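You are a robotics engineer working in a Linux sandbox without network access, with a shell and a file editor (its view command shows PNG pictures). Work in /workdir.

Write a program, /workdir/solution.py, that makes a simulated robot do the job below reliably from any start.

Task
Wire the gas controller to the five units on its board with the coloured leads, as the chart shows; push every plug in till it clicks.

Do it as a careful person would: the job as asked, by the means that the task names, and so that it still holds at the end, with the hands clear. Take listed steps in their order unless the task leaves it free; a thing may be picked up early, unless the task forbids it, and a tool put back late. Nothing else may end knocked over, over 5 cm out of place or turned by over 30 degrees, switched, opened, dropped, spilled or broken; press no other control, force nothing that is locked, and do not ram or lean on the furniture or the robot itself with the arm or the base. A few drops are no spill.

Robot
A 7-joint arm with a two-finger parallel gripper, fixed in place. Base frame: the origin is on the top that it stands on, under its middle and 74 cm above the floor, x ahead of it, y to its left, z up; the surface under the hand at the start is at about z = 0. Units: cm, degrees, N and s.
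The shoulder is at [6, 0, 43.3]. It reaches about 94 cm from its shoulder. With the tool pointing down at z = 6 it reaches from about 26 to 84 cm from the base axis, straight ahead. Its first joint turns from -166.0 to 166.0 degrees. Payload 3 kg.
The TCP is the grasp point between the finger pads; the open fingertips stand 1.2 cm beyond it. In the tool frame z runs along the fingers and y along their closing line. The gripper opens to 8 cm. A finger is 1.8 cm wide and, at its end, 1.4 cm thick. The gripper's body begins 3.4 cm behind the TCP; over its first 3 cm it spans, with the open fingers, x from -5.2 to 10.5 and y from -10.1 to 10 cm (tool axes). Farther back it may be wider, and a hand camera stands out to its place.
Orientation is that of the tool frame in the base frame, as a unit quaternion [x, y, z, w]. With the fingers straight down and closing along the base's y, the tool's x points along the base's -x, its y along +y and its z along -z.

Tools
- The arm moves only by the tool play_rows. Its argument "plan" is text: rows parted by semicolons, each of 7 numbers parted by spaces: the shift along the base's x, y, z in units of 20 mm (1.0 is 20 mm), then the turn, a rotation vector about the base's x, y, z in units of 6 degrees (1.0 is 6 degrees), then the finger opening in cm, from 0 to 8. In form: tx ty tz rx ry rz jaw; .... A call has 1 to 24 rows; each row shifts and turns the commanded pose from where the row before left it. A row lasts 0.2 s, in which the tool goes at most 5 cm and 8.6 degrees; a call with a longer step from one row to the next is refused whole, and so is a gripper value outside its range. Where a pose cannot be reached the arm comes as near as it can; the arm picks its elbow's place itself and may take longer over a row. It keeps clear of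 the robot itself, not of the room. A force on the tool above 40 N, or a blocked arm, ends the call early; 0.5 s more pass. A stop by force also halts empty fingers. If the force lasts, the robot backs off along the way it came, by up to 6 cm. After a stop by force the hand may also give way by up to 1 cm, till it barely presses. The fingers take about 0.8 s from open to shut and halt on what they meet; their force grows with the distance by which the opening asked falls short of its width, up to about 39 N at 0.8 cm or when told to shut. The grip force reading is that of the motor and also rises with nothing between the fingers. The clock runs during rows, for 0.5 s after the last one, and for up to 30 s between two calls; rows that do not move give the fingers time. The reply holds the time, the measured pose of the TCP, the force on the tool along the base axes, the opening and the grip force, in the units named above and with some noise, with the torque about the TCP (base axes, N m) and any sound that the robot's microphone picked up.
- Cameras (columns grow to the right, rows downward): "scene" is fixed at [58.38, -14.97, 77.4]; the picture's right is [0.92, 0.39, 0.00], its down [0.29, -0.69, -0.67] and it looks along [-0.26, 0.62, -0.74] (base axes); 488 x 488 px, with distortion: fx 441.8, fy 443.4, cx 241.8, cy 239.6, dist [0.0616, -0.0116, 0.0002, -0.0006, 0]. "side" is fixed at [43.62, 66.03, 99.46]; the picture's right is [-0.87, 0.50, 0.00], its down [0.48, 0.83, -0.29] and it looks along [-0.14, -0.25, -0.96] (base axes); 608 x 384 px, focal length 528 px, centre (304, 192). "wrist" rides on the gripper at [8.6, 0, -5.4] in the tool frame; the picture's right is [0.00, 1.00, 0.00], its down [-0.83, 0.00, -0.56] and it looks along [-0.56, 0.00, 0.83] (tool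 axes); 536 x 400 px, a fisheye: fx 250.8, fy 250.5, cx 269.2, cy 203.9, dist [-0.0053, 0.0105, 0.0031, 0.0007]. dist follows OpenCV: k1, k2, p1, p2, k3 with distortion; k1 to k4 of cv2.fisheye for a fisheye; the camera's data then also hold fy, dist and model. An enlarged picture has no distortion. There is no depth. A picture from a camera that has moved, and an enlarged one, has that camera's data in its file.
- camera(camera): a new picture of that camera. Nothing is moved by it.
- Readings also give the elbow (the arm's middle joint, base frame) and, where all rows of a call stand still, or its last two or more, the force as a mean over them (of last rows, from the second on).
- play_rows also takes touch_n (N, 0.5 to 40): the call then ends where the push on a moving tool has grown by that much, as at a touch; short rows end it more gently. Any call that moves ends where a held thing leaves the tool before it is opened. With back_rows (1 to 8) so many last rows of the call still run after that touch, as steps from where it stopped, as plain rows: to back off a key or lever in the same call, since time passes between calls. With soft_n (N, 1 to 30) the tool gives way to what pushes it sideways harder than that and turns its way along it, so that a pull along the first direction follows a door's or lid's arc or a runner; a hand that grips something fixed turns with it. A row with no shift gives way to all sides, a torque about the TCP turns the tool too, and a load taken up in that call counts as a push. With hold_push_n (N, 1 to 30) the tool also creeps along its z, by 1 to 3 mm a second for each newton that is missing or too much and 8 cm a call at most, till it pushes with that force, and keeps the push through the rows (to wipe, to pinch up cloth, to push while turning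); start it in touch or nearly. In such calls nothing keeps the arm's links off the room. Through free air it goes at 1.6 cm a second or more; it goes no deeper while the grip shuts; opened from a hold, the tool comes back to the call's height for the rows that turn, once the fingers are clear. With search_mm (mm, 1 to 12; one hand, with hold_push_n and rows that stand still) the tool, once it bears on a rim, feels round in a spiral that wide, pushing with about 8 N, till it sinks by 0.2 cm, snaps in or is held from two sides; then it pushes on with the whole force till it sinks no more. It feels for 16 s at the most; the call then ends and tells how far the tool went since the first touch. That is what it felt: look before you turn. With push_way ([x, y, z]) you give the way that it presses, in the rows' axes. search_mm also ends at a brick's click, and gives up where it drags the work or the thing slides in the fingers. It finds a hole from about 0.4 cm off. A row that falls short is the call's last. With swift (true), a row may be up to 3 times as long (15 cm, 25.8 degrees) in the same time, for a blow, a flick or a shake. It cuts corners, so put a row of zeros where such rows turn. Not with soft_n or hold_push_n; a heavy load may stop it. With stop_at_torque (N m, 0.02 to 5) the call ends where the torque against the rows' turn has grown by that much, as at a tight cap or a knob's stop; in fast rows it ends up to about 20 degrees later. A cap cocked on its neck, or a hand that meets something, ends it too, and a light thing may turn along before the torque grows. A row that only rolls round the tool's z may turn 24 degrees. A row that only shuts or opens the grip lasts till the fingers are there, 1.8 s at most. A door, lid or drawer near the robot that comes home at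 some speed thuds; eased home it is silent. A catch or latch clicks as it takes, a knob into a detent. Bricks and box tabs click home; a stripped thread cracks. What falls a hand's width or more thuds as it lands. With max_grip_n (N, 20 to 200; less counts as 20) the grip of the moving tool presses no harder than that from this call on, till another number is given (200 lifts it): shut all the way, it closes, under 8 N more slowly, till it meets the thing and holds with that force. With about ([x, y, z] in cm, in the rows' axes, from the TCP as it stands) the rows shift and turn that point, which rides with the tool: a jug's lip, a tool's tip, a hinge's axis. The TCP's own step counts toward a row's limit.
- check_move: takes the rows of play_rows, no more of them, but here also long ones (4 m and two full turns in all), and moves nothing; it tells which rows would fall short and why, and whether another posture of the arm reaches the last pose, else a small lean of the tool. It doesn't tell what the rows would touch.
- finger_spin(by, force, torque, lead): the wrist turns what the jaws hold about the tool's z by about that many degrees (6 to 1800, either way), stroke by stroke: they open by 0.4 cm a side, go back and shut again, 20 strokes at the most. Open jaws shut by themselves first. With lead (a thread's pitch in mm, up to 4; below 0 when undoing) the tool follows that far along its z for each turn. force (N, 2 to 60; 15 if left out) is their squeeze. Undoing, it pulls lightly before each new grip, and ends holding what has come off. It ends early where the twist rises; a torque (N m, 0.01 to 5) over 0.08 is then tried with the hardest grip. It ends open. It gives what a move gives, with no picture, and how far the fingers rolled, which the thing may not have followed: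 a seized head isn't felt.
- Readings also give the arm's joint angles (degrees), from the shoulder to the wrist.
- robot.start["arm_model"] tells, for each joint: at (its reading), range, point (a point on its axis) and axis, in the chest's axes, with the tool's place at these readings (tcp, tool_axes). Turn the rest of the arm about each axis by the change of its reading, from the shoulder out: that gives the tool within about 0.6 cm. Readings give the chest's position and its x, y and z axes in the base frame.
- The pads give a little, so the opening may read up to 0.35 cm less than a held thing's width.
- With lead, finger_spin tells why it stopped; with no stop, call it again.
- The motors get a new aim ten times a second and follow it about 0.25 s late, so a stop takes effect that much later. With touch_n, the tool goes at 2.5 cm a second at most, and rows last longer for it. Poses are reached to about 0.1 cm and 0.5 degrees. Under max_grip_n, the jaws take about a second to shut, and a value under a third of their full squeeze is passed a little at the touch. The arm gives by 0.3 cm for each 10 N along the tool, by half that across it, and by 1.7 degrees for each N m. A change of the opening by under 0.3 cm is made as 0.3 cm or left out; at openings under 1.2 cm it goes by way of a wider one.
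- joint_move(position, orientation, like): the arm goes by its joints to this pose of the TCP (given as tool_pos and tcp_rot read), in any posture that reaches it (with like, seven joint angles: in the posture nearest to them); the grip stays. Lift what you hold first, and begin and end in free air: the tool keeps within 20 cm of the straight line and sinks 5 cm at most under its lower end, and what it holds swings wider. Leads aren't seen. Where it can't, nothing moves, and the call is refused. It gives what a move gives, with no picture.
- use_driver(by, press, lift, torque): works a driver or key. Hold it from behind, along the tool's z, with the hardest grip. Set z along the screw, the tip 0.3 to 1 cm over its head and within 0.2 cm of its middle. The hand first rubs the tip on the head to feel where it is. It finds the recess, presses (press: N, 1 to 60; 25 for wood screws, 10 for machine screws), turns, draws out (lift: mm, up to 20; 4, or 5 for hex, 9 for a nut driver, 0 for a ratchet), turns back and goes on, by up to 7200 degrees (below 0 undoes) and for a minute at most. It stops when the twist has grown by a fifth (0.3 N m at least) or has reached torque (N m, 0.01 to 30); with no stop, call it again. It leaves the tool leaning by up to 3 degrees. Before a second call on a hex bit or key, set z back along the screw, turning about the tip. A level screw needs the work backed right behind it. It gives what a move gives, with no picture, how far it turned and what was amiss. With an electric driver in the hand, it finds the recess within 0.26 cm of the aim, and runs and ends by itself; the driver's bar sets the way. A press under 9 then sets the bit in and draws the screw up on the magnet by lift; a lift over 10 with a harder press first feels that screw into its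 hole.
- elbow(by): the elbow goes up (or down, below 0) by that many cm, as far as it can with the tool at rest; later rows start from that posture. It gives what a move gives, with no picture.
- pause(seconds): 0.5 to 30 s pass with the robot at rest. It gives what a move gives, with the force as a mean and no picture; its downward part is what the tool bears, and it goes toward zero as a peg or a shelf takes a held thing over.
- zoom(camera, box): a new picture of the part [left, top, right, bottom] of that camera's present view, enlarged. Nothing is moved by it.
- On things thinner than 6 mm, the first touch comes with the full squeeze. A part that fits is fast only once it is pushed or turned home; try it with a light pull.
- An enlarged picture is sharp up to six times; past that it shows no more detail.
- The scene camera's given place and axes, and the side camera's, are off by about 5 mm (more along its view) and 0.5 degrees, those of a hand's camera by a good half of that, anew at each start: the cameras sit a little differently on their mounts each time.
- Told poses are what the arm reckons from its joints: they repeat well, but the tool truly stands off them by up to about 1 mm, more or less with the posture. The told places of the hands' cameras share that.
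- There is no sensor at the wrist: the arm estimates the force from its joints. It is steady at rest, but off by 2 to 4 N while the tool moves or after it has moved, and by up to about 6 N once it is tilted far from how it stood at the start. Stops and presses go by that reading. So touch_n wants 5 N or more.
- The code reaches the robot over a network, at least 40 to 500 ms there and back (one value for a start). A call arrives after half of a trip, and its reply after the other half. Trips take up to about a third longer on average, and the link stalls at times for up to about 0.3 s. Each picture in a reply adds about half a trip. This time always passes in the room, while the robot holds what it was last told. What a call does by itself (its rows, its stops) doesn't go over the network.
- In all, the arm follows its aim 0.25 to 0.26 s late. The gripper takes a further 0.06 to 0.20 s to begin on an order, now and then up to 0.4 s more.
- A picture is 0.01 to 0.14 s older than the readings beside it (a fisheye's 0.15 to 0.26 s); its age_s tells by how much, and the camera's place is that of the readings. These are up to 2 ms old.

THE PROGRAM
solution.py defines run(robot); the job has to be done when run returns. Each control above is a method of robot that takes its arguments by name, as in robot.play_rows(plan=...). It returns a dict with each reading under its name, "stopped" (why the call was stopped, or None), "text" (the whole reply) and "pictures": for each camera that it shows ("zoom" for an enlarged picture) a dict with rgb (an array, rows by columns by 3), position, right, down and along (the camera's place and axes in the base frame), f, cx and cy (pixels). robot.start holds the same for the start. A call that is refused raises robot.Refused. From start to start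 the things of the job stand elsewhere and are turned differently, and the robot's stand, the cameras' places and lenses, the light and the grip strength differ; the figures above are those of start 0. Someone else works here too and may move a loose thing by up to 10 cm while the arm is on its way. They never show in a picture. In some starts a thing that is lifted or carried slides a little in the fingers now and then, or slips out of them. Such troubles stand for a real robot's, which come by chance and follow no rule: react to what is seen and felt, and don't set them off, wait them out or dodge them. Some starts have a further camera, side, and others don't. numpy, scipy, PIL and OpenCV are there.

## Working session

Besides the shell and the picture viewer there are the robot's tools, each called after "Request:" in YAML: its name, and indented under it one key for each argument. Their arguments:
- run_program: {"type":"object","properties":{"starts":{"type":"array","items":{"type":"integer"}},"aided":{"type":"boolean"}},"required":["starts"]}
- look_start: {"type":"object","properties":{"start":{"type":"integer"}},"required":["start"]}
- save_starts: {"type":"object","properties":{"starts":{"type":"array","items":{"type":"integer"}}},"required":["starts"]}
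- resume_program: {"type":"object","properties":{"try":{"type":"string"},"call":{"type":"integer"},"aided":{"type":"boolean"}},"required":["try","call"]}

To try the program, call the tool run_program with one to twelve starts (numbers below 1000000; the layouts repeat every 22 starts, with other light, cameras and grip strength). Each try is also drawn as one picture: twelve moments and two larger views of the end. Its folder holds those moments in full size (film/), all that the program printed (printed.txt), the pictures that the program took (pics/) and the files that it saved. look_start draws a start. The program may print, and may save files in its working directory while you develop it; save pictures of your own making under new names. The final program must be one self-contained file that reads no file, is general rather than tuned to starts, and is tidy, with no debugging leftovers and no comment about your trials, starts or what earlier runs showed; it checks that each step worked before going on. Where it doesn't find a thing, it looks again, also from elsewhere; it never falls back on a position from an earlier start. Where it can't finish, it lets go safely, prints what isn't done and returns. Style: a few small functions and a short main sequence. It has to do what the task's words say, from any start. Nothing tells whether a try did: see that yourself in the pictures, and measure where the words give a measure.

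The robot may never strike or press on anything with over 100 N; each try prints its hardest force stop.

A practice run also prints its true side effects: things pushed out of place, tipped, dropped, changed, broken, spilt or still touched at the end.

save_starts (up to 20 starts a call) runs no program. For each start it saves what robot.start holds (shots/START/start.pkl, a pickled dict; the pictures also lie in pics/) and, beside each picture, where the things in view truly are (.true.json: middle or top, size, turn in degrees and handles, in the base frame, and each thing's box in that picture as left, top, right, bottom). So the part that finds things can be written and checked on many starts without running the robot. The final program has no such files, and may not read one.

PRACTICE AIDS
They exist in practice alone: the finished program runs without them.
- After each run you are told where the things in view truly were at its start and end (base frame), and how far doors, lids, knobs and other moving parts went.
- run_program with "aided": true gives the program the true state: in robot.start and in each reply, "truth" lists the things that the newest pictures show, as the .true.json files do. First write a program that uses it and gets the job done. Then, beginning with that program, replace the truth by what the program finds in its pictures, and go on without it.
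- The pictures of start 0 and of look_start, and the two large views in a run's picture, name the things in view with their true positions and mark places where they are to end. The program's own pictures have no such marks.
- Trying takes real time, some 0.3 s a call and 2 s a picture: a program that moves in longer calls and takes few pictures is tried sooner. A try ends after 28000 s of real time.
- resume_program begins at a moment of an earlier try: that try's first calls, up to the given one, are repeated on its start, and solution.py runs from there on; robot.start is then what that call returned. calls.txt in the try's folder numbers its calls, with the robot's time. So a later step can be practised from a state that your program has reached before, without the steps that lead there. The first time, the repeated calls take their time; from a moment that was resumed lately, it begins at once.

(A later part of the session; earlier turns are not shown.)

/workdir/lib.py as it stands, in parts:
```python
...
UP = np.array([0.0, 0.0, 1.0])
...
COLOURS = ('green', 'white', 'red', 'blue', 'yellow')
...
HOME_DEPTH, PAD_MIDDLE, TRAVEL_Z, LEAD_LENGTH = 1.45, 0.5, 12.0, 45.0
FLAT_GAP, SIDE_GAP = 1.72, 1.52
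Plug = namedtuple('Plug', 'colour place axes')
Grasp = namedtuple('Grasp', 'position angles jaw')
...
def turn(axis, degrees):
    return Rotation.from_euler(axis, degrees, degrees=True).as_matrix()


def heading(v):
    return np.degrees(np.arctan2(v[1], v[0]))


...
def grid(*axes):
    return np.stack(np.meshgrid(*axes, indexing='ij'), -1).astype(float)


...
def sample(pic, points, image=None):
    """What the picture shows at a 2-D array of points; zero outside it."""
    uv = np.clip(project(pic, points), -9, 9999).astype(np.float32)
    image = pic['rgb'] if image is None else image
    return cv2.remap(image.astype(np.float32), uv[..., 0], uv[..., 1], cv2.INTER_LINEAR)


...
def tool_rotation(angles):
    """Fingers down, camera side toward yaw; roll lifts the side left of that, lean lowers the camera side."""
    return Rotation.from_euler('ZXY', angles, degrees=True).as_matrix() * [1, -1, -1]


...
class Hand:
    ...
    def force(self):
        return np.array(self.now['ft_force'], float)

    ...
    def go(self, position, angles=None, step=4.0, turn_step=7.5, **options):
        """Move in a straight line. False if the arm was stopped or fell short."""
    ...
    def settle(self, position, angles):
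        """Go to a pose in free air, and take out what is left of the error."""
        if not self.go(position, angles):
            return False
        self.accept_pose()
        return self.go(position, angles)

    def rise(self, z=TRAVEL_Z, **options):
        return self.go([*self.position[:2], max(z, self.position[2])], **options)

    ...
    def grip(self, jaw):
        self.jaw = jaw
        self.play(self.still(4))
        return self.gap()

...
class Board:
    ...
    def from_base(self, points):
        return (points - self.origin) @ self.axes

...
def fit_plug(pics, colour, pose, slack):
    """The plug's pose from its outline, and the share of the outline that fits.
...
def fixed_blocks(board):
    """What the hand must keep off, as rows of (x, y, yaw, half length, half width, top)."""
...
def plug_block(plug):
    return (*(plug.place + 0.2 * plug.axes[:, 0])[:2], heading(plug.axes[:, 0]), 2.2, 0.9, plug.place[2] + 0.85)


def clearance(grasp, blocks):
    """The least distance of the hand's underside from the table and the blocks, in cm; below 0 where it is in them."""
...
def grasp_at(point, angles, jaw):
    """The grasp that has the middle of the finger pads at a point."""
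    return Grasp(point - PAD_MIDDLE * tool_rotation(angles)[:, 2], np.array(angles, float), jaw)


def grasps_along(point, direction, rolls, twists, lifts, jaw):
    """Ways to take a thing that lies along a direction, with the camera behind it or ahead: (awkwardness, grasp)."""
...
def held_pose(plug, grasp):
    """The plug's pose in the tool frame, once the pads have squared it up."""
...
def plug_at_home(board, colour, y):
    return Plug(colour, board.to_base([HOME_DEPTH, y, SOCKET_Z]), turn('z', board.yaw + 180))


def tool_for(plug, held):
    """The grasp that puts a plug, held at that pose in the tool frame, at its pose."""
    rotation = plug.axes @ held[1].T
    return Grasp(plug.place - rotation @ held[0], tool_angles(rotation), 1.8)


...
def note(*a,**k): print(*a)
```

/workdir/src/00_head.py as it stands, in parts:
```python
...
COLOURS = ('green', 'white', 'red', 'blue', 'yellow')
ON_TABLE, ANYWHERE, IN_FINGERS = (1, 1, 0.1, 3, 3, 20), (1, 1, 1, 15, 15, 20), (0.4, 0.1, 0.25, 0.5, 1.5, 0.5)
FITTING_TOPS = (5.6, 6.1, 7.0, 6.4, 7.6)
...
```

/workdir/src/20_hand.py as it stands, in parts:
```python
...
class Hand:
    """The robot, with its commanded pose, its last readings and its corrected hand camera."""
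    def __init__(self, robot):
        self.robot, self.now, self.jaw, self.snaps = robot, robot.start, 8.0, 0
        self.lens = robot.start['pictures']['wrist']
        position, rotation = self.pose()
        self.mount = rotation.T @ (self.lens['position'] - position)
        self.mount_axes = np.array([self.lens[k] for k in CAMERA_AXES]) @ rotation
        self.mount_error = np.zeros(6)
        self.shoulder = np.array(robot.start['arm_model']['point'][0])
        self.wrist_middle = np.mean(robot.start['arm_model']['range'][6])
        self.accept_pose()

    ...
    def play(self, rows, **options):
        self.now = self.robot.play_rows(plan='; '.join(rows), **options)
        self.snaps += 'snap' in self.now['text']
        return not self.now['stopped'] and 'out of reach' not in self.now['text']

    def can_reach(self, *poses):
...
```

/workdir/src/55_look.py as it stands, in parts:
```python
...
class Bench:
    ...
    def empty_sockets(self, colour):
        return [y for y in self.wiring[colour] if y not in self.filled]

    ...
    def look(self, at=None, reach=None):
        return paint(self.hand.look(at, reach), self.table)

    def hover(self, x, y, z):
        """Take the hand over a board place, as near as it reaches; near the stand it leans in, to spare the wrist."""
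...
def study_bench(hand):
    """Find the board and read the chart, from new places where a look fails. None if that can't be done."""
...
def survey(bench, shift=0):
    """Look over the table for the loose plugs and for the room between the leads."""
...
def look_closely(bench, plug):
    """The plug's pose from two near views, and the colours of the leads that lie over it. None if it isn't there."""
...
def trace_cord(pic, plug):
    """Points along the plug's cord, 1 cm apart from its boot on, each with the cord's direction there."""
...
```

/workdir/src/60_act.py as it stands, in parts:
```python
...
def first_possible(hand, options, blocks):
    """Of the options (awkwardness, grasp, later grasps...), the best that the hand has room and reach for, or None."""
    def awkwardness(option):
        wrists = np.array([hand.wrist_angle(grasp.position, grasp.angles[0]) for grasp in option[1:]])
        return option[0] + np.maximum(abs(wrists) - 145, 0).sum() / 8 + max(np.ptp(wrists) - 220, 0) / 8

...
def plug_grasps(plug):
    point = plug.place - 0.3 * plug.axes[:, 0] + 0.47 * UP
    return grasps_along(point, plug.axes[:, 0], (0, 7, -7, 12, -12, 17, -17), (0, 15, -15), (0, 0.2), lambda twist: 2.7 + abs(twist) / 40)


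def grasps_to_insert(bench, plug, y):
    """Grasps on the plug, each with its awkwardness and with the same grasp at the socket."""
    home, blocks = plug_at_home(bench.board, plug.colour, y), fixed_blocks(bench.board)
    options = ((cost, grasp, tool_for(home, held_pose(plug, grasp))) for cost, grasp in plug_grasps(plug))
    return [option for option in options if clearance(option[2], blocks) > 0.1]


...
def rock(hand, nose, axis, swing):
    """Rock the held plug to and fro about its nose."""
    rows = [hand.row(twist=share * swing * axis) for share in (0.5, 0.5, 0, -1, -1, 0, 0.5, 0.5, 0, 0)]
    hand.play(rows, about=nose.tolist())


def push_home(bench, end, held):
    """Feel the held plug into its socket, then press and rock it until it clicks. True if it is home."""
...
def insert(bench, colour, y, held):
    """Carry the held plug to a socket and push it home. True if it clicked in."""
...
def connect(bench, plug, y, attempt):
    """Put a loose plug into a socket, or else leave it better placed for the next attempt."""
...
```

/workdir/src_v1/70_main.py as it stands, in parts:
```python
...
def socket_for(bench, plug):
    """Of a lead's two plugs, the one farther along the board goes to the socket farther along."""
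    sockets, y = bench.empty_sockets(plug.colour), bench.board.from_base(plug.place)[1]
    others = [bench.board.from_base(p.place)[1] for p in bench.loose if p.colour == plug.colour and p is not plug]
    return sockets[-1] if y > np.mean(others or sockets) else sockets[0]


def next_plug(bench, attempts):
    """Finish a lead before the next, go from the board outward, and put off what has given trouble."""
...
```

```bash
cd /workdir && cat src/45_chart.py src/50_room.py src/55_look.py
```

```text
# ---------------------------------------------------------------- the chart

def unit_label(pics, board, y):
    """The name printed over a unit's socket, upright and cut to size."""
    pic = min(pics, key=lambda pic: abs(board.from_base(pic['position'])[1] - y))
    face = grid([0], y + np.arange(-70, 70) * 0.03, np.arange(5.3, 4.3, -0.03))[0].transpose(1, 0, 2)
    grey = sample(pic, board.to_base(face)).mean(2)
    columns = np.flatnonzero((grey > (np.percentile(grey, 25) + np.percentile(grey, 97)) / 2).mean(0) > 0.2)
    return grey[:, max(columns[0] - 5, 0):columns[-1] + 6]


def read_chart(pic, labels, board):
    """For each lead colour, the places along the board of its two sockets. None if the chart isn't readable."""
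    flat = grid([0], np.arange(-32, 38, 0.1), np.arange(18, -18, -0.1))[0].transpose(1, 0, 2)
    sheet = board.to_base(flat @ turn('y', -25).T + [-25, 0, 13])
    ink, words = np.indices(sheet.shape[:2], np.float32).sum(0) % 2 * 4 - sample(pic, sheet).mean(2), []
    for label, y in zip(labels, board.units):
        matches = []
        for size, stretch in itertools.product(np.geomspace(0.4, 1.1, 16), (0.85, 1, 1.15)):
            word = cv2.resize(label, None, fx=size * stretch, fy=size, interpolation=cv2.INTER_AREA)
            _, score, _, corner = cv2.minMaxLoc(cv2.matchTemplate(ink, word, cv2.TM_CCOEFF_NORMED))
            matches.append((score, corner[1] + word.shape[0] // 2, corner[0] + word.shape[1] // 2, y))
        words.append(max(matches))
    scores, rows, columns, units = np.array(sorted(words, key=lambda w: w[1])).T
    pitch = np.diff(rows).mean()
    read_chart.dbg = scores, rows, columns
    if scores.min() < 0.55 or np.ptp(np.diff(rows)) > 0.4 * pitch or np.ptp(columns) > 1.5 * pitch:
        return None
    share = np.full((5, 5), 0.05)
    for k, colour in enumerate(COLOURS):
        if colour != 'white':
            bars = sample(pic, sheet, pic[colour])
            share[:, k] = [cv2.getRectSubPix(bars, (int(pitch), int(0.8 * pitch)), (c - 2.5 * pitch, r + 0.1 * pitch)).mean()
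                           for r, c in zip(rows, columns)]
    order = linear_sum_assignment(-share)[1]
    if any(share[row].argmax() != k for row, k in enumerate(order)):
        return None
    read_chart.dbg += share.max(1),
    return {COLOURS[k]: sorted([port, unit]) for k, port, unit in zip(order, board.ports, units)}


# ---------------------------------------------------------------- room for the hand

def fixed_blocks(board):
    """What the hand must keep off, as rows of (x, y, yaw, half length, half width, top)."""
    blocks = [(-5, 2, 5, 32, BOARD_TOP), (-4, 0, 4, 8.6, UNIT_TOP), (-6, 0, 2.2, 8.6, 6.9)]
    for y, top in zip(board.units, FITTING_TOPS):
        blocks += [(-2.2, y, 2.2, 2.8, UNIT_TOP), (-2.5, y, *((1.0, 1.6) if top > 6.2 else (2.0, 2.0)), top)]
    stand = (0, 4.8, 0, 14.3, 17.2, 10.2)
    return [(*board.to_base([x, y, 0])[:2], board.yaw, *rest) for x, y, *rest in blocks] + [stand]


def plug_block(plug):
    return (*(plug.place + 0.2 * plug.axes[:, 0])[:2], heading(plug.axes[:, 0]), 2.2, 0.9, plug.place[2] + 0.85)


def clearance(grasp, blocks):
    """The least distance of the hand's underside from the table and the blocks, in cm; below 0 where it is in them."""
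    finger = grid([-0.9, 0, 0.9], [0, 0.5, 1], np.linspace(1.2, -3.4, 8))
    finger[..., 1] = grasp.jaw / 2 + finger[..., 1] * (1.15 + 0.3 * (1.2 - finger[..., 2]))
    palm = grid(np.linspace(-2.5, 2.5, 6), np.linspace(-10.2, 10.2, 28), [-3.2])
    camera = grid(np.linspace(-5.3, 10.6, 20), np.linspace(-3, 3, 7), [-3.2])
    points = np.concatenate([part.reshape(-1, 3) for part in (finger, finger * [1, -1, 1], palm, camera)])
    x, y, z = (grasp.position + points @ tool_rotation(grasp.angles).T).T[:, :, None]
    bx, by, yaw, length, width, top = np.array(blocks).T
    along = ((x - bx) + 1j * (y - by)) * np.exp(-1j * np.radians(yaw))
    return min(z.min(), np.max([abs(along.real) - length, abs(along.imag) - width, z - top], 0).min())


def grasp_at(point, angles, jaw):
    """The grasp that has the middle of the finger pads at a point."""
    return Grasp(point - PAD_MIDDLE * tool_rotation(angles)[:, 2], np.array(angles, float), jaw)


def grasps_along(point, direction, rolls, twists, lifts, jaw):
    """Ways to take a thing that lies along a direction, with the camera behind it or ahead: (awkwardness, grasp)."""
    pitch = np.degrees(np.arcsin(direction[2]))
    for side, leans in ((-1, (8, 0, 15, 21, -12)), (1, (-12, -22, 0, -32, 10))):
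        for lean, roll, twist, lift in itertools.product(leans, rolls, twists, lifts):
            angles = (heading(side * direction) + twist, roll, lean - side * pitch)
            cost = abs(lean - leans[0]) / 8 + abs(roll) / 5 + abs(twist) / 6 + lift / 0.15
            yield cost, grasp_at(point + lift * UP, angles, jaw(twist))


def held_pose(plug, grasp):
    """The plug's pose in the tool frame, once the pads have squared it up."""
    rotation = tool_rotation(grasp.angles)
    nose = rotation.T @ plug.axes[:, 0] * [1, 0, 1]
    nose /= np.linalg.norm(nose)
    left = np.array([0, -np.sign(nose[0]), 0])
    return rotation.T @ (plug.place - grasp.position) * [1, 0, 1], np.array([nose, left, np.cross(nose, left)]).T


def plug_at_home(board, colour, y):
    return Plug(colour, board.to_base([HOME_DEPTH, y, SOCKET_Z]), turn('z', board.yaw + 180))


def tool_for(plug, held):
    """The grasp that puts a plug, held at that pose in the tool frame, at its pose."""
    rotation = plug.axes @ held[1].T
    return Grasp(plug.place - rotation @ held[0], tool_angles(rotation), 1.8)


# ---------------------------------------------------------------- looking

class Bench:
    """What is known of the work: the board, the wiring asked for and the plugs."""

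    def __init__(self, hand, board, table, wiring):
        self.hand, self.board, self.table, self.wiring = hand, board, table, wiring
        self.filled, self.loose, self.room, self.side_error = {}, [], None, 0.0
        self.spots = board.to_base(grid(np.arange(-2, 35, 0.25), np.arange(-48, 46, 0.25), [0.8])[:, :, 0])

    def empty_sockets(self, colour):
        return [y for y in self.wiring[colour] if y not in self.filled]

    def blocks(self, but=None):
        plugs = [*self.filled.values(), *(plug for plug in self.loose if plug is not but)]
        return fixed_blocks(self.board) + [plug_block(plug) for plug in plugs]

    def look(self, at=None, reach=None):
        return paint(self.hand.look(at, reach), self.table)

    def hover(self, x, y, z):
        """Take the hand over a board place, as near as it reaches; near the stand it leans in, to spare the wrist."""
        hand = self.hand
        inward = hand.shoulder - self.board.to_base([x, y, 0])
        reach = np.linalg.norm(inward)
        position = hand.shoulder - inward * np.clip(reach, 30, 73) / reach + z * UP
        ahead, left, _ = inward @ self.board.axes / reach * np.clip(50 - 0.85 * (reach + z), 0, 16)
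        hand.go(position, (self.board.yaw, left, -ahead))


def find_board(hand, fixed_pics):
    """The board, measured with the hand camera, and the labels of its units. None if it isn't found."""
    for origin, yaw in board_guesses(fixed_pics):
        board, pics = Board(origin, yaw), []
        hand.rise(36)
        hand.go(board.to_base([12, 0, 36]), (yaw, 0, 0))
        for x, y, z, swing, lean in SOCKET_VIEWS:
            hand.go(board.to_base([x, y + x * np.tan(np.radians(swing)), z]), (yaw + swing, 0, lean))
            pics.append(hand.look(board.socket(y), 11.5))
            if len(pics) == 1 and len(socket_pixels(pics[0], board)) < 3:
                break
        board = fit_board(hand, pics, board)
        board = board and fit_board(hand, pics, board)
        if board:
            square_on = [hand.corrected(pic) for pic, view in zip(pics, SOCKET_VIEWS) if view[3:] == (0, 10)]
            return board, [unit_label(square_on, board, y) for y in board.units]
    return None


def study_bench(hand):
    """Find the board and read the chart, from new places where a look fails. None if that can't be done."""
    pics = hand.robot.start['pictures']
    for y in (4, 12, -4):
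        found = find_board(hand, [pic for name, pic in pics.items() if name != 'wrist'])
        if found:
            board, labels = found
            hand.go(board.to_base([22, y, 18]), (board.yaw, 0, 0))
            table = table_colour([hand.look()])
            hand.go(board.to_base([14, y, 26]), (board.yaw, 0, 48))
            wiring = read_chart(paint(hand.look(board.to_base([-24, y, 13]), 27), table), labels, board)
            if wiring:
                return Bench(hand, board, table, wiring)
        hand.go(hand.position + [0, 0, 45 - hand.position[2]])
        pics = {name: hand.robot.camera(camera=name)['pictures'][name] for name in pics if name != 'wrist'}
    return None


def is_filled(bench, plug, eye):
    """Whether what was taken for a loose plug is one that sits in its socket."""
    ray = (plug.place - eye) / np.linalg.norm(plug.place - eye)
    return any(np.linalg.norm(np.cross(home.place - eye, ray)) < 1.5
               for home in bench.filled.values() if home.colour == plug.colour)


def survey(bench, shift=0):
    """Look over the table for the loose plugs and for the room between the leads."""
    hand, board, found = bench.hand, bench.board, []
    along = board.from_base(bench.spots[0])[:, 1]
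    stops = np.array([-22, 0, 22]) + shift
    clutter = np.zeros(bench.spots.shape[:2])
    hand.jaw = 8
    hand.rise()
    hand.untwist(board.to_base([22, -6, 32]), (board.yaw, 0, 0))
    for y in sorted(stops, key=lambda y: abs(y - board.from_base(hand.position)[1] * 9)):
        bench.hover(20, y, 17)
        pic = bench.look()
        farther = abs(along - y) - abs(along - stops[:, None]).min(0)
        clutter[:, farther == 0] = sample(pic, bench.spots[:, farther == 0] - 0.5 * UP, pic['lead'])
        for colour in filter(bench.empty_sockets, COLOURS):
            found += [f for f in spot_plugs(pic, colour, bench.spots[:, farther < 10])
                      if f[0] > 0.25 and not is_filled(bench, f[1], pic['position'])]
    bench.room, bench.loose = ndimage.distance_transform_edt(clutter < 0.5) * 0.25, []
    for _, plug in sorted(found, key=lambda f: -f[0]):
        same = [other for other in bench.loose if other.colour == plug.colour]
        if len(same) < len(bench.empty_sockets(plug.colour)) and all(np.linalg.norm(other.place - plug.place) > 3 for other in same):
            bench.loose.append(plug)


def look_closely(bench, plug):
    """The plug's pose from two near views, and the colours of the leads that lie over it. None if it isn't there."""
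    (x, y, _), pics = bench.board.from_base(plug.place), []
    for side in (-4.5, 4.5):
        bench.hover(max(x - 3, 10), np.clip(y, -26, 24) + side, TRAVEL_Z)
        pics.append(bench.look(plug.place, 5.5))
    area = [*plug.place[:2], 0.8] + grid(*[np.arange(-4, 4, 0.2)] * 2, [0])[:, :, 0]
    guesses = [found for pic in pics for _, found in spot_plugs(pic, plug.colour, area)[:1]]
    fits = [fit_plug(pics, plug.colour, guess[1:], ANYWHERE) for guess in guesses]
    pose, match = max(fits, key=lambda fit: fit[1], default=(None, 0))
    look_closely.dbg = pics, match
    if match < 0.4:
        return None
    top = pose[0] + grid(np.arange(-1.3, 0.9, 0.1), np.arange(-0.7, 0.8, 0.1), [0.8])[:, :, 0] @ pose[1].T
    over = [colour for colour in COLOURS if colour != plug.colour
            and min(np.mean(sample(pic, top, pic[colour] - pic[plug.colour]) > 0.5) for pic in pics) > 0.04]
    return Plug(plug.colour, *pose), over


def trace_cord(pic, plug):
    """Points along the plug's cord, 1 cm apart from its boot on, each with the cord's direction there."""
    point, way, found = plug.place - 1.9 * plug.axes[:, 0], heading(-plug.axes[:, 0]), []
    for step in range(36):
        ways = way + np.arange(-32, 33, 4)
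        rays = np.stack([np.cos(np.radians(ways)), np.sin(np.radians(ways)), 0 * ways], 1)
        level = np.array([*point[:2], max(0.25, plug.place[2] - 0.1 * step)])
        seen = sample(pic, level + rays[:, None] * np.arange(0.8, 2.6, 0.1)[:, None], pic[plug.colour]).mean(1)
        best = ndimage.gaussian_filter1d(seen, 1.0).argmax()
        if seen[best] < 0.25:
            break
        found.append((level, rays[best]))
        point, way = level + rays[best], ways[best]
    return found


def measure_hold(bench, colour, held):
    """The pose of the held plug in the tool frame. None if the fingers don't hold it properly."""
    if not -0.1 < bench.hand.gap() - FLAT_GAP < 0.2:
        return None
    position, rotation = bench.hand.pose()
    guess = position + rotation @ held[0], rotation @ held[1]
    (place, axes), match = fit_plug([bench.look(guess[0], 2.8)], colour, guess, IN_FINGERS)
    note('hold', colour, 'm%.2f' % match, (place - guess[0]) @ guess[1], err=Plug(colour, place, axes))
    if match < 0.5:
        return None
    return held_pose(Plug(colour, place, axes), Grasp(position, tool_angles(rotation), 0))
```

```bash
cd /workdir && cat src/60_act.py src/70_main.py; cat dev.py; cat xr.py; cat x3.py
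```

```text
# ---------------------------------------------------------------- handling

def first_possible(hand, options, blocks):
    """Of the options (awkwardness, grasp, later grasps...), the best that the hand has room and reach for, or None."""
    def awkwardness(option):
        wrists = np.array([hand.wrist_angle(grasp.position, grasp.angles[0]) for grasp in option[1:]])
        return option[0] + np.maximum(abs(wrists) - 145, 0).sum() / 8 + max(np.ptp(wrists) - 220, 0) / 8

    roomy = (option[1:] for option in sorted(options, key=awkwardness) if clearance(option[1], blocks) > 0.05)
    for grasps in itertools.islice(roomy, 40):
        if hand.can_reach(*[([*g.position[:2], z], g.angles) for g in grasps for z in (TRAVEL_Z, g.position[2], TRAVEL_Z)]):
            return grasps
    return None


def plug_grasps(plug):
    point = plug.place - 0.3 * plug.axes[:, 0] + 0.47 * UP
    return grasps_along(point, plug.axes[:, 0], (0, 7, -7, 12, -12, 17, -17), (0, 15, -15), (0, 0.2), lambda twist: 2.7 + abs(twist) / 40)


def grasps_to_insert(bench, plug, y):
    """Grasps on the plug, each with its awkwardness and with the same grasp at the socket."""
    home, blocks = plug_at_home(bench.board, plug.colour, y), fixed_blocks(bench.board)
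    options = ((cost, grasp, tool_for(home, held_pose(plug, grasp))) for cost, grasp in plug_grasps(plug))
    return [option for option in options if clearance(option[2], blocks) > 0.1]


def pick(hand, grasp):
    """Go down to the grasp and shut the fingers; gives their gap, 0 if the way was barred."""
    hand.jaw = grasp.jaw
    hand.go([*grasp.position[:2], TRAVEL_Z], grasp.angles)
    if hand.settle(grasp.position + 2.5 * UP, grasp.angles) and hand.go(grasp.position, step=0.5, touch_n=12):
        return hand.grip(0)
    return 0


def let_go(hand, jaw=3.0):
    """Open the fingers a little and draw them straight up."""
    hand.grip(jaw)
    hand.go(hand.position + 2.5 * UP, step=0.6)
    hand.rise()


def free_spot(bench, plug, least=0.0):
    """An open place on the table for the plug: near it, but at least so far off, and not toward its nose."""
    spots, (x, y, _) = bench.spots, np.moveaxis(bench.board.from_base(bench.spots), -1, 0)
    move, reach = spots - plug.place, np.linalg.norm(spots - bench.hand.shoulder, axis=-1)
    distance = np.linalg.norm(move, axis=-1)
    faults = [13 - x, x - 25, -32 - y, y - 24, 32 - reach, reach - 72, least - distance, (move @ plug.axes[:, 0]) / 3]
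    faults += [np.linalg.norm(spots - home.place, axis=-1) - 0.8 * LEAD_LENGTH
               for home in bench.filled.values() if home.colour == plug.colour]
    score = np.minimum(bench.room, 3.5) - 0.1 * distance - np.maximum(faults, 0).sum(0)
    return spots[np.unravel_index(score.argmax(), score.shape)]


def set_down(bench, plug, grasp):
    """Lay the held plug on an open place, turned as it lay."""
    hand, spot = bench.hand, free_spot(bench, plug)
    target = spot + grasp.position - plug.place
    hand.rise(step=2)
    hand.go([*target[:2], TRAVEL_Z], grasp.angles * [1, 0, 1], step=3)
    hand.go(target + 0.5 * UP, step=1, touch_n=12)
    let_go(hand)


def turn_over(bench, plug, grasp, attempt):
    """Roll a held plug that lay on its side and let it tip onto its broad face."""
    hand, spot = bench.hand, free_spot(bench, plug)
    hand.rise(step=2)
    hand.go([*spot[:2], TRAVEL_Z], grasp.angles * [1, 0, 1], step=3)
    blocks, options = bench.blocks(but=plug), []
    for z, roll in itertools.product(np.arange(6, 10, 0.5), (50, -50)):
        options.append((z + 4 * ((roll > 0) == attempt % 2), Grasp(np.array([*spot[:2], z]), hand.angles + [0, roll, 0], 3)))
    found = first_possible(hand, [o[1:] for o in sorted(options, key=lambda o: o[0])], blocks)
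    note('turn over', found and found[0][:2])
    if found:
        hand.go(hand.position, found[0].angles)
        hand.go(found[0].position, step=1, touch_n=12)
    else:
        hand.go([*spot[:2], 5])
    hand.grip(4)
    hand.go(hand.position - 2.5 * tool_rotation(hand.angles)[:, 2], step=1)
    hand.rise()


def tow(bench, plug):
    """Draw a plug that can't be taken where it lies onto an open place, by its cord. False if there is no hold."""
    hand, board, options = bench.hand, bench.board, []
    x, y, _ = board.from_base(plug.place - 10 * plug.axes[:, 0])
    hand.go(board.to_base([np.clip(x - 3, 10, 18), np.clip(y, -26, 22), 15]), (board.yaw, 0, -18))
    pic = bench.look()
    cord = trace_cord(pic, plug)
    for length, (point, way) in enumerate(cord):
        between = point + grid(np.arange(-1.2, 1.3, 0.2), np.arange(-1.3, 1.4, 0.2), [0])[:, :, 0] @ turn('z', heading(way)).T
        if np.mean(sample(pic, between, pic['lead'] - pic[plug.colour]) > 0.6) < 0.01:
            for cost, grasp, _ in grasps_along(np.array([*point[:2], 0.85]), -way, (0,), (0, 25, -25), (0, 0.12), 2.0):
                options.append((cost + length / 2 + 3 * (length < 2), grasp, length))
    options.sort(key=lambda o: o[0])
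    found = first_possible(hand, (o[1:2] for o in options), bench.blocks())
    tow.dbg = pic, cord
    if not found:
        note('tow: no hold', len(cord), len(options))
        return False
    grasp, length = next(o[1:] for o in options if o[1] is found[0])
    gap = pick(hand, grasp)
    spot = free_spot(bench, plug, least=6)
    note('tow', length, 'gap', gap, 'to', board.from_base(spot))
    if gap > 0.15:
        way = (spot - plug.place) / np.linalg.norm(spot - plug.place)
        target = spot + cord[length][1] * min(length + 2, 6) + way * max(length - 4, 0)
        hand.go(hand.position + 3 * UP, step=1.5)
        hand.go([*target[:2], hand.position[2]], step=1, touch_n=8)
        x, y, _ = board.from_base(hand.position)
        hand.go(board.to_base([min(x, 28), y, hand.position[2]]), step=2)
        hand.go(hand.position - 2 * UP, step=1, touch_n=12)
    let_go(hand, 2.0)
    return True


def rock(hand, nose, axis, swing):
    """Rock the held plug to and fro about its nose."""
    rows = [hand.row(twist=share * swing * axis) for share in (0.5, 0.5, 0, -1, -1, 0, 0.5, 0.5, 0, 0)]
    hand.play(rows, about=nose.tolist())


def push_home(bench, end, held):
    """Feel the held plug into its socket, then press and rock it until it clicks. True if it is home."""
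    hand, (out, along, _) = bench.hand, bench.board.axes.T
    snaps, rest = hand.snaps, hand.force()
    nose = tool_rotation(end.angles) @ (held[0] + 2 * held[1][:, 0])
    hand.play(hand.still(10), hold_push_n=30, push_way=(-out).tolist(), search_mm=4)
    hand.accept_pose()
    note(' push', (hand.pose()[0] - end.position) @ bench.board.axes, hand.snaps - snaps, np.round(hand.now['joint angles']))
    for force, axis, swing in ((16, along, 1.5), (22, along, 3), (24, UP, 2), (28, along, 4)):
        if (hand.pose()[0] - end.position) @ out > 0.9:
            break
        for _ in range(3):
            missing = force - (hand.force() - rest) @ out
            if missing > 3:
                hand.go(hand.position - out * min(missing / 24, 0.7), step=0.3)
        rock(hand, nose, axis, swing)
        note(' rock', (hand.pose()[0] - end.position) @ bench.board.axes, hand.force() - rest, hand.snaps - snaps)
        if hand.snaps > snaps:
            break
    hand.go(hand.pose()[0])
    return hand.snaps > snaps


def insert(bench, colour, y, held):
    """Carry the held plug to a socket and push it home. True if it clicked in."""
    hand, board = bench.hand, bench.board
    out, along = board.axes.T[:2]
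    end = tool_for(plug_at_home(board, colour, y), held)
    hand.rise(step=2)
    for nudge in (0, 0.2, -0.2):
        hand.go([*(end.position + 6 * out)[:2], TRAVEL_Z], end.angles, step=3)
        held = measure_hold(bench, colour, held)
        if held is None or not -0.6 < (held[0] @ held[1])[0] < 1.2:
            return False
        end = tool_for(plug_at_home(board, colour, y), held)
        start = end.position + 2.7 * out + bench.side_error * along + nudge * UP
        if (hand.go(start + 3 * UP, end.angles) and hand.go(start, step=0.6, touch_n=12)
                and hand.settle(start, end.angles)):
            hand.go(start - 1.2 * out, step=0.3, touch_n=8)
            if hand.gap() > SIDE_GAP and push_home(bench, end, held):
                bench.side_error += ((hand.pose()[0] - end.position) @ along - bench.side_error) / min(len(bench.filled) + 1, 3)
                return True
            hand.go(start, step=0.5)
        else:
            note(' blocked', hand.now['stopped'], hand.force())
        hand.rise(step=2)
    return False


def connect(bench, plug, y, attempt):
    """Put a loose plug into a socket, or else leave it better placed for the next attempt."""
    hand, seen = bench.hand, look_closely(bench, plug)
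    if seen is None:
        note('not there', look_closely.dbg[1])
        return
    bench.loose = [other for other in bench.loose if other is not plug] + [seen[0]]
    plug, covered = seen
    note('close', plug.colour, 'm%.2f' % look_closely.dbg[1], 'covered' * int(covered), err=plug)
    found = not covered and first_possible(hand, grasps_to_insert(bench, plug, y), bench.blocks(but=plug))
    if not found:
        tow(bench, plug)
        return
    grasp = found[0]
    gap = pick(hand, grasp)
    note('grasp', grasp.angles - [bench.board.yaw, 0, 0], 'gap', gap, hand.force())
    if gap < 1:
        let_go(hand)
    elif abs(gap - SIDE_GAP) < 0.1:
        turn_over(bench, plug, grasp, attempt)
    elif gap < FLAT_GAP + 0.1 and insert(bench, plug.colour, y, held_pose(plug, Grasp(hand.pose()[0], grasp.angles, gap))):
        bench.filled[y] = plug_at_home(bench.board, plug.colour, y)
        let_go(hand, 2.1)
    elif hand.gap() > 0.3:
        set_down(bench, plug, grasp)


# ---------------------------------------------------------------- the job

def socket_for(bench, plug):
    """Of a lead's two plugs, the one farther along the board goes to the socket farther along."""
    sockets, y = bench.empty_sockets(plug.colour), bench.board.from_base(plug.place)[1]
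    others = [bench.board.from_base(p.place)[1] for p in bench.loose if p.colour == plug.colour and p is not plug]
    return sockets[-1] if y > np.mean(others or sockets) else sockets[0]


def next_plug(bench, attempts):
    """Finish a lead before the next, go from the board outward, and put off what has given trouble."""
    def order(plug):
        y = socket_for(bench, plug)
        out = min(bench.board.from_base(p.place)[0] for p in bench.loose if p.colour == plug.colour)
        begun = len(bench.empty_sockets(plug.colour)) == 1
        return (0 if begun else out + 5) + np.linalg.norm(plug.place - bench.board.socket(y)) / 20 + 2 * attempts[y] ** 2

    plug = min(bench.loose, key=order)
    return plug, socket_for(bench, plug)


def run(robot):
    hand = Hand(robot)
    bench = study_bench(hand)
    if bench is None:
        print('Not done: the board or the chart could not be made out; no lead is connected.')
        return
    note('board', bench.board.origin, round(bench.board.yaw, 2), hand.mount_error)
    attempts = Counter()
    for turn_number in range(24):
        if len(bench.filled) == 10:
            break
        survey(bench, shift=(0, 3, -3)[turn_number % 3])
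        note('loose', *['%s(%.0f,%.0f)' % (p.colour[0], *bench.board.from_base(p.place)[:2]) for p in bench.loose],
             '' if len(bench.loose) + len(bench.filled) == 10 else 'MISSING')
        if bench.loose:
            plug, y = next_plug(bench, attempts)
            note('== %s to %.0f' % (plug.colour, y), attempts[y])
            connect(bench, plug, y, attempts[y])
            attempts[y] += 1
    hand.grip(8)
    hand.rise()
    hand.go(bench.board.to_base([16, 0, 28]), (bench.board.yaw, 0, 0))
    missing = [colour for colour in COLOURS if bench.empty_sockets(colour)]
    print('Not done: these leads are not fully connected: ' + ', '.join(missing) if missing else 'All five leads are connected.')


# ---- development recorder
import pickle, traceback
np.set_printoptions(precision=2,suppress=True,linewidth=200)
REC=[]
def note(*a,err=None):
    r=REC[0]; s=' '.join(str(x) for x in a)
    if err is not None:
        T=[t for t in r.log[-1][2].get('truth',[]) if t['name']==err.colour+' plug']
        if T:
            t=min(T,key=lambda t:np.linalg.norm(t['centre']-err.place))
            s+=' err %s yaw %.1f pitch %.1f/%s z%s'%(((err.place+.33*err.axes[:,0]-t['centre'])@turn('z',heading(err.axes[:,0]))).round(2),wrap(heading(err.axes[:,0])-t['yaw']-90),np.degrees(np.arcsin(err.axes[2,0])),t['tilt'],t['centre'][2])
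    r.notes.append('%d %s'%(len(r.log)-1,s))
class Rec:
    def __init__(s, robot):
        s.r=robot; s.start=robot.start; s.Refused=robot.Refused; s.log=[('start',{},s.slim(robot.start))]; s.notes=[]
    def slim(s,rep):
        rep=dict(rep); rep['pictures']={c:{**p,'rgb':cv2.imencode('.png',np.ascontiguousarray(p['rgb']))[1]} for c,p in rep.get('pictures',{}).items()}; return rep
    def __getattr__(s,name):
        def call(**k):
            rep=getattr(s.r,name)(**k); s.log.append((name,k,s.slim(rep)))
            if rep.get('stopped') and 'it sank and' not in rep['stopped'] or 'out of reach' in rep['text'] and name!='check_move': note('   !',(rep.get('stopped') or '').replace('the force on the tool changed by as much as was asked','TOUCH').split(';')[0][11:90] or [l for l in rep['text'].split('\n') if 'reach' in l][0][50:150],rep['ft_force'],np.round(rep['tool_pos'],1))
            if 'heard' in rep['text'] and 'heard: snap\n' not in rep['text']+'\n': note('   ',[l for l in rep['text'].split('\n') if 'heard' in l])
            return rep
        return call
_run=run
def run(robot):
    rec=Rec(robot); REC[:]=[rec]
    try: _run(rec)
    except Exception: print(traceback.format_exc()[-700:])
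    finally: pickle.dump(rec.log,open('log.pkl','wb')); open('notes.txt','w').write('\n'.join(rec.notes)+'\n')

def resumed(robot):
    robot.start={**robot.start,'pictures':robot.camera(camera='wrist')['pictures'],'arm_model':{'point':[[6,0,0]],'range':[[-209,119]]*7}}
    return Hand(robot)
def tell(robot,tag,name,near):
    robot.camera(camera='wrist'); T=[t for t in robot.log[-1][2]['truth'] if t['name']==name+' plug']
    t=min(T,key=lambda t:np.linalg.norm(t['centre']-near)); note(tag,t['centre'],t['foot_top_z'],t['tilt'])

def resumed(robot):
    robot.start={**robot.start,'pictures':robot.camera(camera='wrist')['pictures'],'arm_model':{'point':[[6,0,0]],'range':[[-209,119]]*7}}
    return Hand(robot)
def tell(robot,tag,name,near):
    robot.camera(camera='wrist'); T=[t for t in robot.log[-1][2]['truth'] if t['name']==name+' plug']
    t=min(T,key=lambda t:np.linalg.norm(t['centre']-near)); note(tag,t['centre'],t['foot_top_z'],t['tilt'])
def run(robot):
    hand=Hand(robot); board=Board((20,45,0),0)
    hand.go([36,55,22],(0,0,0)); table=table_colour([hand.look()]); bench=Bench(hand,board,table,{})
    where=np.array([35.6,65,.8])
    def locate(tag):
        nonlocal where
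        hand.jaw=8; hand.rise(); bench.hover(where[0]-22,where[1]-45,14)
        pic=bench.look(); T=[t for t in robot.log[-1][2]['truth'] if t['name']=='white plug']
        t=min(T,key=lambda t:np.linalg.norm(t['centre']-where)); c=np.array(t['centre'])
        area=[*c[:2],0.8]+grid(*[np.arange(-4,4,0.2)]*2,[0])[:,:,0]
        p=spot_plugs(pic,'white',area)[0][1]; where=c-.33*p.axes[:,0]
        note(tag,t['centre'],t['foot_top_z'],'head %.0f'%heading(p.axes[:,0]))
        return Plug('white',where,turn('z',heading(p.axes[:,0])))
    def stand(p,rel,lean,roll,jaw):
        nonlocal where
        g=grasp_at(p.place-.6*p.axes[:,0]+.6*UP,(heading(-p.axes[:,0]),0,rel),3)
        gap=pick(hand,g); hand.go(hand.position+7*UP); a=(180,-roll,-lean); hand.go([36,60,9],a)
        z=max(.5-clearance(Grasp(np.zeros(3),a,jaw),[(50,50,0,1,1,1)]),3.4)
        hand.go([36,60,z],step=.8); tell(robot,'  held %.2f z %.1f'%(gap,z),'white',hand.position); note('  ',hand.force(),np.round(hand.now['joint angles']))
        hand.grip(jaw); tell(robot,'  open','white',hand.position)
        hand.go(hand.position-4*tool_rotation(hand.angles)[:,2],step=1); where=np.array([36,60,.8])
    p=locate('start')
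    for v in ((21,62,14,7),(21,62,14,7),(21,55,20,7),(21,69,8,7),(21,62,0,7),(8,70,14,7)):
        stand(p,*v); p=locate(str(v))
```

```bash
cd /workdir && python - <<'EOF'
import re
p='src/60_act.py'; s=open(p).read()
a=s.index('def pick(hand, grasp):'); b=s.index('def rock(hand')
new='''def cord_grasps(pic, plug, cord):
    """Grasps on the plug's cord where the fingers meet no other lead, each with its awkwardness."""
    for (length, (point, way)), twist in itertools.product(enumerate(cord), (0, 25, -25, 50, -50)):
        jaw = 1.8 + 1.7 * np.tan(np.radians(abs(twist)))
        patch = grid(np.arange(-1.1, 1.2, 0.2), np.linspace(-1, 1, 41) * (jaw / 2 + 1.6), [0])[:, :, 0]
        points = point + patch @ turn('z', heading(way) + twist).T
        others = sample(pic, points, pic['lead']) - sample(pic, points, pic[plug.colour]) * (abs(patch[..., 1]) < jaw / 2)
        if np.mean(others > 0.6) < 0.01:
            for cost, grasp in grasps_along(np.array([*point[:2], 0.83]), -way, (0,), (twist,), (0,), lambda _: jaw):
                yield cost + length / 2 + 3 * (length < 2), grasp


def rolling_grasps(plug, blocks, way):
    """Pairs of grasps on the end faces of a plug on its side; from the first to the second it tips onto a broad face."""
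    for side, leans in itertools.product((1, -1), ((22, -44), (-44, 22))):
        angles = [np.array([heading(plug.axes[:, 0]) + 90 * side, 0, lean]) for lean in leans]
        grasps = [grasp_at([*plug.place[:2], z] - 1.45 * tool_rotation(a)[:, 2], a, 4.0) for a, z in zip(angles, (0.9, 1.1))]
        if clearance(grasps[1], blocks) > 0.05:
            yield 2 * (leans[0] < 0) + 4 * (side * leans[0] * way < 0), *grasps


def pick(hand, grasp):
    """Go down to the grasp and shut the fingers; gives their gap, 0 if the way was barred."""
    hand.jaw = grasp.jaw
    if not (hand.go([*grasp.position[:2], TRAVEL_Z], grasp.angles) and hand.settle(grasp.position + 2.5 * UP, grasp.angles)):
        return 0
    if not hand.go(grasp.position, step=0.3, touch_n=8):
        if hand.position[2] > grasp.position[2] + 0.45:
            return 0
        hand.go(hand.position + 0.1 * UP)
    return hand.grip(0)


def let_go(hand, jaw=3.0):
    """Open the fingers a little and draw them straight up."""
    hand.grip(jaw)
    hand.go(hand.position + 2.5 * UP, step=0.6)
    hand.rise()


def free_spot(bench, plug, hold, slack=0.0, least=0.0):
    """An open place for the plug, at least so far off, and where the hand must go to bring it there.

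    hold: where the hand has the lead now; slack: the length of cord that will straighten out behind the hand.
    """
    spots, board = bench.spots, bench.board
    move = spots - plug.place
    distance = np.linalg.norm(move, axis=-1) + 1e-6
    hands = hold + move * (1 + slack / distance[..., None])
    faults = [least - distance, (move @ plug.axes[:, 0]) / 3]
    for places, farthest in ((spots, 20), (hands, 24)):
        (x, y, _), reach = np.moveaxis(board.from_base(places), -1, 0), np.linalg.norm(places - bench.hand.shoulder, axis=-1)
        faults += [13 - x, x - farthest, -28 - y, y - 22, 36 - reach, reach - 68]
    faults += [np.linalg.norm(spots - home.place, axis=-1) - 0.7 * LEAD_LENGTH
               for home in bench.filled.values() if home.colour == plug.colour]
    score = np.minimum(bench.room, 3.5) - 0.1 * distance - np.maximum(faults, 0).sum(0)
    best = np.unravel_index(score.argmax(), score.shape)
    return spots[best], hands[best]


def set_down(bench, plug, grasp):
    """Lay the held plug on an open place, turned as it lay; gives its pose there."""
    hand, (spot, target) = bench.hand, free_spot(bench, plug, grasp.position)
    hand.rise(step=2)
    hand.go([*target[:2], TRAVEL_Z], grasp.angles * [1, 0, 1], step=3)
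    hand.go(target + 2 * UP, step=2)
    hand.go(target + 0.2 * UP, step=0.3, touch_n=8)
    let_go(hand)
    return plug._replace(place=spot)


def turn_over(bench, plug, way):
    """Take a plug that lies on its side by its ends and tip it, one way or the other, onto a broad face."""
    hand, (plug, _) = bench.hand, look_closely(bench, plug)
    blocks = bench.blocks(but=plug)
    found = plug and first_possible(hand, rolling_grasps(plug, blocks, way), blocks)
    note('turn over', found and [g.angles for g in found], err=plug)
    if found:
        start, end = found
        gap = pick(hand, start)
        note('  ends', gap, hand.force(), hand.pose()[0] - start.position)
        if gap > 2 and hand.go(hand.position + UP, step=0.5) and hand.go(end.position + UP, end.angles, turn_step=5):
            note('  rolled', hand.gap())
            hand.go(end.position, step=0.3, touch_n=8)
        let_go(hand, start.jaw + 0.4)


def tow(bench, plug):
    """Draw a plug that can't be taken where it lies onto an open place, by its cord."""
    hand, (x, y, _) = bench.hand, bench.board.from_base(plug.place - 8 * plug.axes[:, 0])
    bench.hover(np.clip(x - 2, 9, 18), np.clip(y, -26, 24), 15)
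    pic = bench.look()
    cord = trace_cord(pic, plug)
    found = first_possible(hand, cord_grasps(pic, plug, cord), bench.blocks())
    if not found:
        note('tow: no hold', len(cord))
        return
    grasp = found[0]
    length = np.argmin([np.linalg.norm((point - grasp.position)[:2]) for point, _ in cord])
    stiff = (grasp.position - plug.place) * min(1, 6 / (length + 2))
    spot, target = free_spot(bench, plug, plug.place + stiff, slack=max(length - 4, 0), least=6)
    gap = pick(hand, grasp)
    note('tow', length, grasp.angles - [bench.board.yaw, 0, 0], 'gap', gap, 'to', bench.board.from_base(spot), bench.board.from_base(target))
    if gap > 0.15 and hand.go(hand.position + 3.5 * UP, step=1.5):
        hand.go([*target[:2], hand.position[2]], step=1, touch_n=8)
        hand.go(hand.position - 2 * UP, step=0.5, touch_n=8)
    let_go(hand, 2.0)


'''
s=s[:a]+new+s[b:]
a=s.index('def connect(bench')
s=s[:a]+'''def connect(bench, plug, y, attempt):
    """Put a loose plug into a socket, or else leave it better placed for the next attempt."""
    hand, (plug, covered) = bench.hand, look_closely(bench, plug)
    if plug is None:
        note('not there', look_closely.dbg[1])
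        return
    note('close', plug.colour, 'm%.2f' % look_closely.dbg[1], 'covered' * int(covered), err=plug)
    found = not covered and first_possible(hand, grasps_to_insert(bench, plug, y), bench.blocks(but=plug))
    if not found:
        tow(bench, plug)
        return
    gap = pick(hand, found[0])
    grasp = Grasp(hand.pose()[0], found[0].angles, gap)
    note('grasp', grasp.angles - [bench.board.yaw, 0, 0], 'gap', gap, hand.force())
    if not 1.3 < gap < 2.0:
        let_go(hand)
        if attempt:
            tow(bench, plug)
        return
    hand.go(hand.position + 2.5 * UP, step=1)
    hand.go([*(hand.position - 1.5 * plug.axes[:, 0])[:2], TRAVEL_Z], step=2)
    if abs(hand.gap() - SIDE_GAP) < 0.1:
        turn_over(bench, set_down(bench, plug, grasp), (-1) ** attempt)
    elif insert(bench, plug.colour, y, held_pose(plug, grasp)):
        bench.filled[y] = plug_at_home(bench.board, plug.colour, y)
        let_go(hand, 2.1)
    elif hand.gap() > 0.2:
        set_down(bench, plug, grasp)


def check_sockets(bench):
    """Look at the plugs that were put in: press home any that stands out, and forget any that is gone."""
    hand = bench.hand
    hand.jaw, hand.pops = 8, 0
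    for y, home in sorted(bench.filled.items()):
        plug = look_in_socket(bench, home)
        if plug is None:
            del bench.filled[y]
        elif np.linalg.norm(plug.place - home.place) > 0.35:
            found = first_possible(hand, plug_grasps(plug), fixed_blocks(bench.board))
            if found and pick(hand, found[0]._replace(jaw=2.2)) > SIDE_GAP:
                held = held_pose(plug, found[0])
                push_home(bench, tool_for(home, held), held)
            let_go(hand, 2.1)
'''
s=s.replace('''    hand.rise(step=2)
    for nudge in (0, 0.2, -0.2):''','''    for nudge in (0, 0.2, -0.2):''')
open(p,'w').write(s)

p='src/55_look.py'; s=open(p).read()
s=s.replace('''    """The plug's pose from two near views, and the colours of the leads that lie over it. None if it isn't there."""
    (x, y, _), pics''','''    """The plug as two near views show it (None if it isn't there), and whether another lead lies over it."""
    (x, y, _), pics''')
s=s.replace('''    if match < 0.4:
        return None
    top =''','''    if match < 0.4:
        return None, False
    top =''')
a=s.index('    over = [colour for colour in COLOURS if colour != plug.colour'); b=s.index('def trace_cord')
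s=s[:a]+'''    covered = all(np.mean(sample(pic, top, pic['lead'] - pic[plug.colour]) > 0.5) > 0.04 for pic in pics)
    return Plug(plug.colour, *pose), covered


def look_in_socket(bench, home):
    """The plug that should sit in a socket, as it is seen there. None if it is seen from neither side."""
    y = bench.board.from_base(home.place)[1]
    for side in (3, -5):
        bench.hover(6, np.clip(y, -24, 24) + side, TRAVEL_Z + 1)
        pose, match = fit_plug([bench.look(home.place, 4)], home.colour, home[1:], IN_SOCKET)
        note('socket', home.colour, 'm%.2f' % match, (pose[0] - home.place) @ bench.board.axes)
        if match > 0.3:
            return Plug(home.colour, *pose)
    return None


'''+s[b:]
s=s.replace('''        plugs = [*self.filled.values(), *(plug for plug in self.loose if plug is not but)]
        return fixed_blocks(self.board) + [plug_block(plug) for plug in plugs]''','''        """What the hand must keep off: the fixed things and the plugs, but for the one in hand."""
        plugs = [*self.filled.values(), *self.loose, *filter(None, [self.chosen if but is None else None])]
        return fixed_blocks(self.board) + [plug_block(plug) for plug in plugs]''')
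open(p,'w').write(s)
EOF
grep -n "blocks(" src/*
```

```text
src/50_room.py:5:def fixed_blocks(board):
src/55_look.py:16:    def blocks(self, but=None):
src/55_look.py:19:        return fixed_blocks(self.board) + [plug_block(plug) for plug in plugs]
src/60_act.py:25:    home, blocks = plug_at_home(bench.board, plug.colour, y), fixed_blocks(bench.board)
src/60_act.py:104:    blocks = bench.blocks(but=plug)
src/60_act.py:123:    found = first_possible(hand, cord_grasps(pic, plug, cord), bench.blocks())
src/60_act.py:200:    found = not covered and first_possible(hand, grasps_to_insert(bench, plug, y), bench.blocks(but=plug))
src/60_act.py:232:            found = first_possible(hand, plug_grasps(plug), fixed_blocks(bench.board))
```

```bash
cd /workdir && python - <<'EOF'
p='src/55_look.py'; s=open(p).read()
a=s.index('    def blocks(self, but=None):'); b=s.index('    def look(self, at=None')
s=s[:a]+'''    def blocks(self):
        return fixed_blocks(self.board) + [plug_block(plug) for plug in [*self.filled.values(), *self.loose]]

'''+s[b:]
open(p,'w').write(s)
p='src/60_act.py'; s=open(p).read()
s=s.replace('bench.blocks(but=plug)','bench.blocks()').replace("cord_grasps(pic, plug, cord), bench.blocks())","cord_grasps(pic, plug, cord), bench.blocks() + [plug_block(plug)])")
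s=s.replace('''    hand, (plug, _) = bench.hand, look_closely(bench, plug)
    blocks = bench.blocks()
''','''    hand, blocks, (plug, _) = bench.hand, bench.blocks(), look_closely(bench, plug)
''')
open(p,'w').write(s)
p='src/00_head.py'; s=open(p).read()
s=s.replace('''ON_TABLE, ANYWHERE, IN_FINGERS = (1, 1, 0.1, 3, 3, 20), (1, 1, 1, 15, 15, 20), (0.4, 0.1, 0.25, 0.5, 1.5, 0.5)''','''ON_TABLE, ANYWHERE = (1, 1, 0.1, 3, 3, 20), (1, 1, 1, 15, 15, 20)
IN_FINGERS, IN_SOCKET = (0.4, 0.1, 0.25, 0.5, 1.5, 0.5), (0.5, 0.1, 0.03, 0.5, 1, 1)''')
open(p,'w').write(s)
p='src/20_hand.py'; s=open(p).read()
s=s.replace("self.robot, self.now, self.jaw, self.snaps = robot, robot.start, 8.0, 0","self.robot, self.now, self.jaw, self.snaps, self.pops = robot, robot.start, 8.0, 0, 0")
s=s.replace("""        self.snaps += 'snap' in self.now['text']
""","""        self.snaps += 'snap' in self.now['text']
        self.pops += 'pop' in self.now['text']
""")
open(p,'w').write(s)
p='src/70_main.py'; s=open(p).read()
s=s.replace('''    plug = min(bench.loose, key=order)
    return plug, socket_for(bench, plug)
''','''    plug = min(bench.loose, key=order)
    y = socket_for(bench, plug)
    bench.loose = [other for other in bench.loose if other is not plug]
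    return plug, y
''')
a=s.index('def run(robot):')
s=s[:a]+'''def wire_up(bench):
    """Connect plug after plug, with a fresh look before each, until all are seen to be home."""
    attempts = Counter()
    for turn_number in range(32):
        survey(bench, shift=(0, 3, -3)[turn_number % 3])
        note('loose', *['%s(%.0f,%.0f)' % (p.colour[0], *bench.board.from_base(p.place)[:2]) for p in bench.loose],
             '' if len(bench.loose) + len(bench.filled) == 10 else 'MISSING')
        if bench.loose:
            plug, y = next_plug(bench, attempts)
            note('== %s to %.0f' % (plug.colour, y), attempts[y])
            connect(bench, plug, y, attempts[y])
            attempts[y] += 1
        if len(bench.filled) == 10 or bench.hand.pops:
            check_sockets(bench)
        if len(bench.filled) == 10:
            return


def clear_away(hand):
    """Put down what may still be held, and take the hand well up."""
    if hand.jaw == 0 and hand.gap() > 0.2:
        hand.go([*hand.position[:2], 2.0], step=0.5, touch_n=8)
        let_go(hand)
    hand.rise(26)


def run(robot):
    hand, bench = Hand(robot), None
    try:
        bench = study_bench(hand)
        if bench:
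            note('board', bench.board.origin, round(bench.board.yaw, 2), hand.mount_error)
            wire_up(bench)
    except robot.Refused as refusal:
        print('The robot refused a move:', refusal)
    clear_away(hand)
    missing = [colour for colour in COLOURS if bench is None or bench.empty_sockets(colour)]
    print('Not done: these leads are not fully connected: ' + ', '.join(missing) if missing else 'All five leads are connected.')
'''
open(p,'w').write(s)
EOF
sh mk.sh; cat nt.sh; grep -h "heard" runs/*/notes.txt | sed 's/^[0-9]* *//' | sort | uniq -c; python -c "import pyflakes" 2>&1
```

```text
# compact notes: only the unusual lines
for d in "$@"; do echo "### $d"; grep -v -e 'loose.* $' -e 'it sank and' -e 'hold [a-z]* m\(1.00\|0.9\|0.8\)' $d/notes.txt | sed "s/{'search_mm': 4}/S/; s/ yaw / y/; s/ pitch / p/; s/stopped in row [0-9]*: //; s/the force on the tool changed by as much as was asked; the commanded pose now lies on the row's line, [^[]*/TOUCH /; s/(1 is at the shoulder)//; s/   */ /g" | cut -c1-140; done
      1 ['heard: pop']
      1 ['heard: thud']
      1 ['heard: thud, thud']
Traceback (most recent call last):
  File "<string>", line 1, in <module>
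    import pyflakes
ModuleNotFoundError: No module named 'pyflakes'
```

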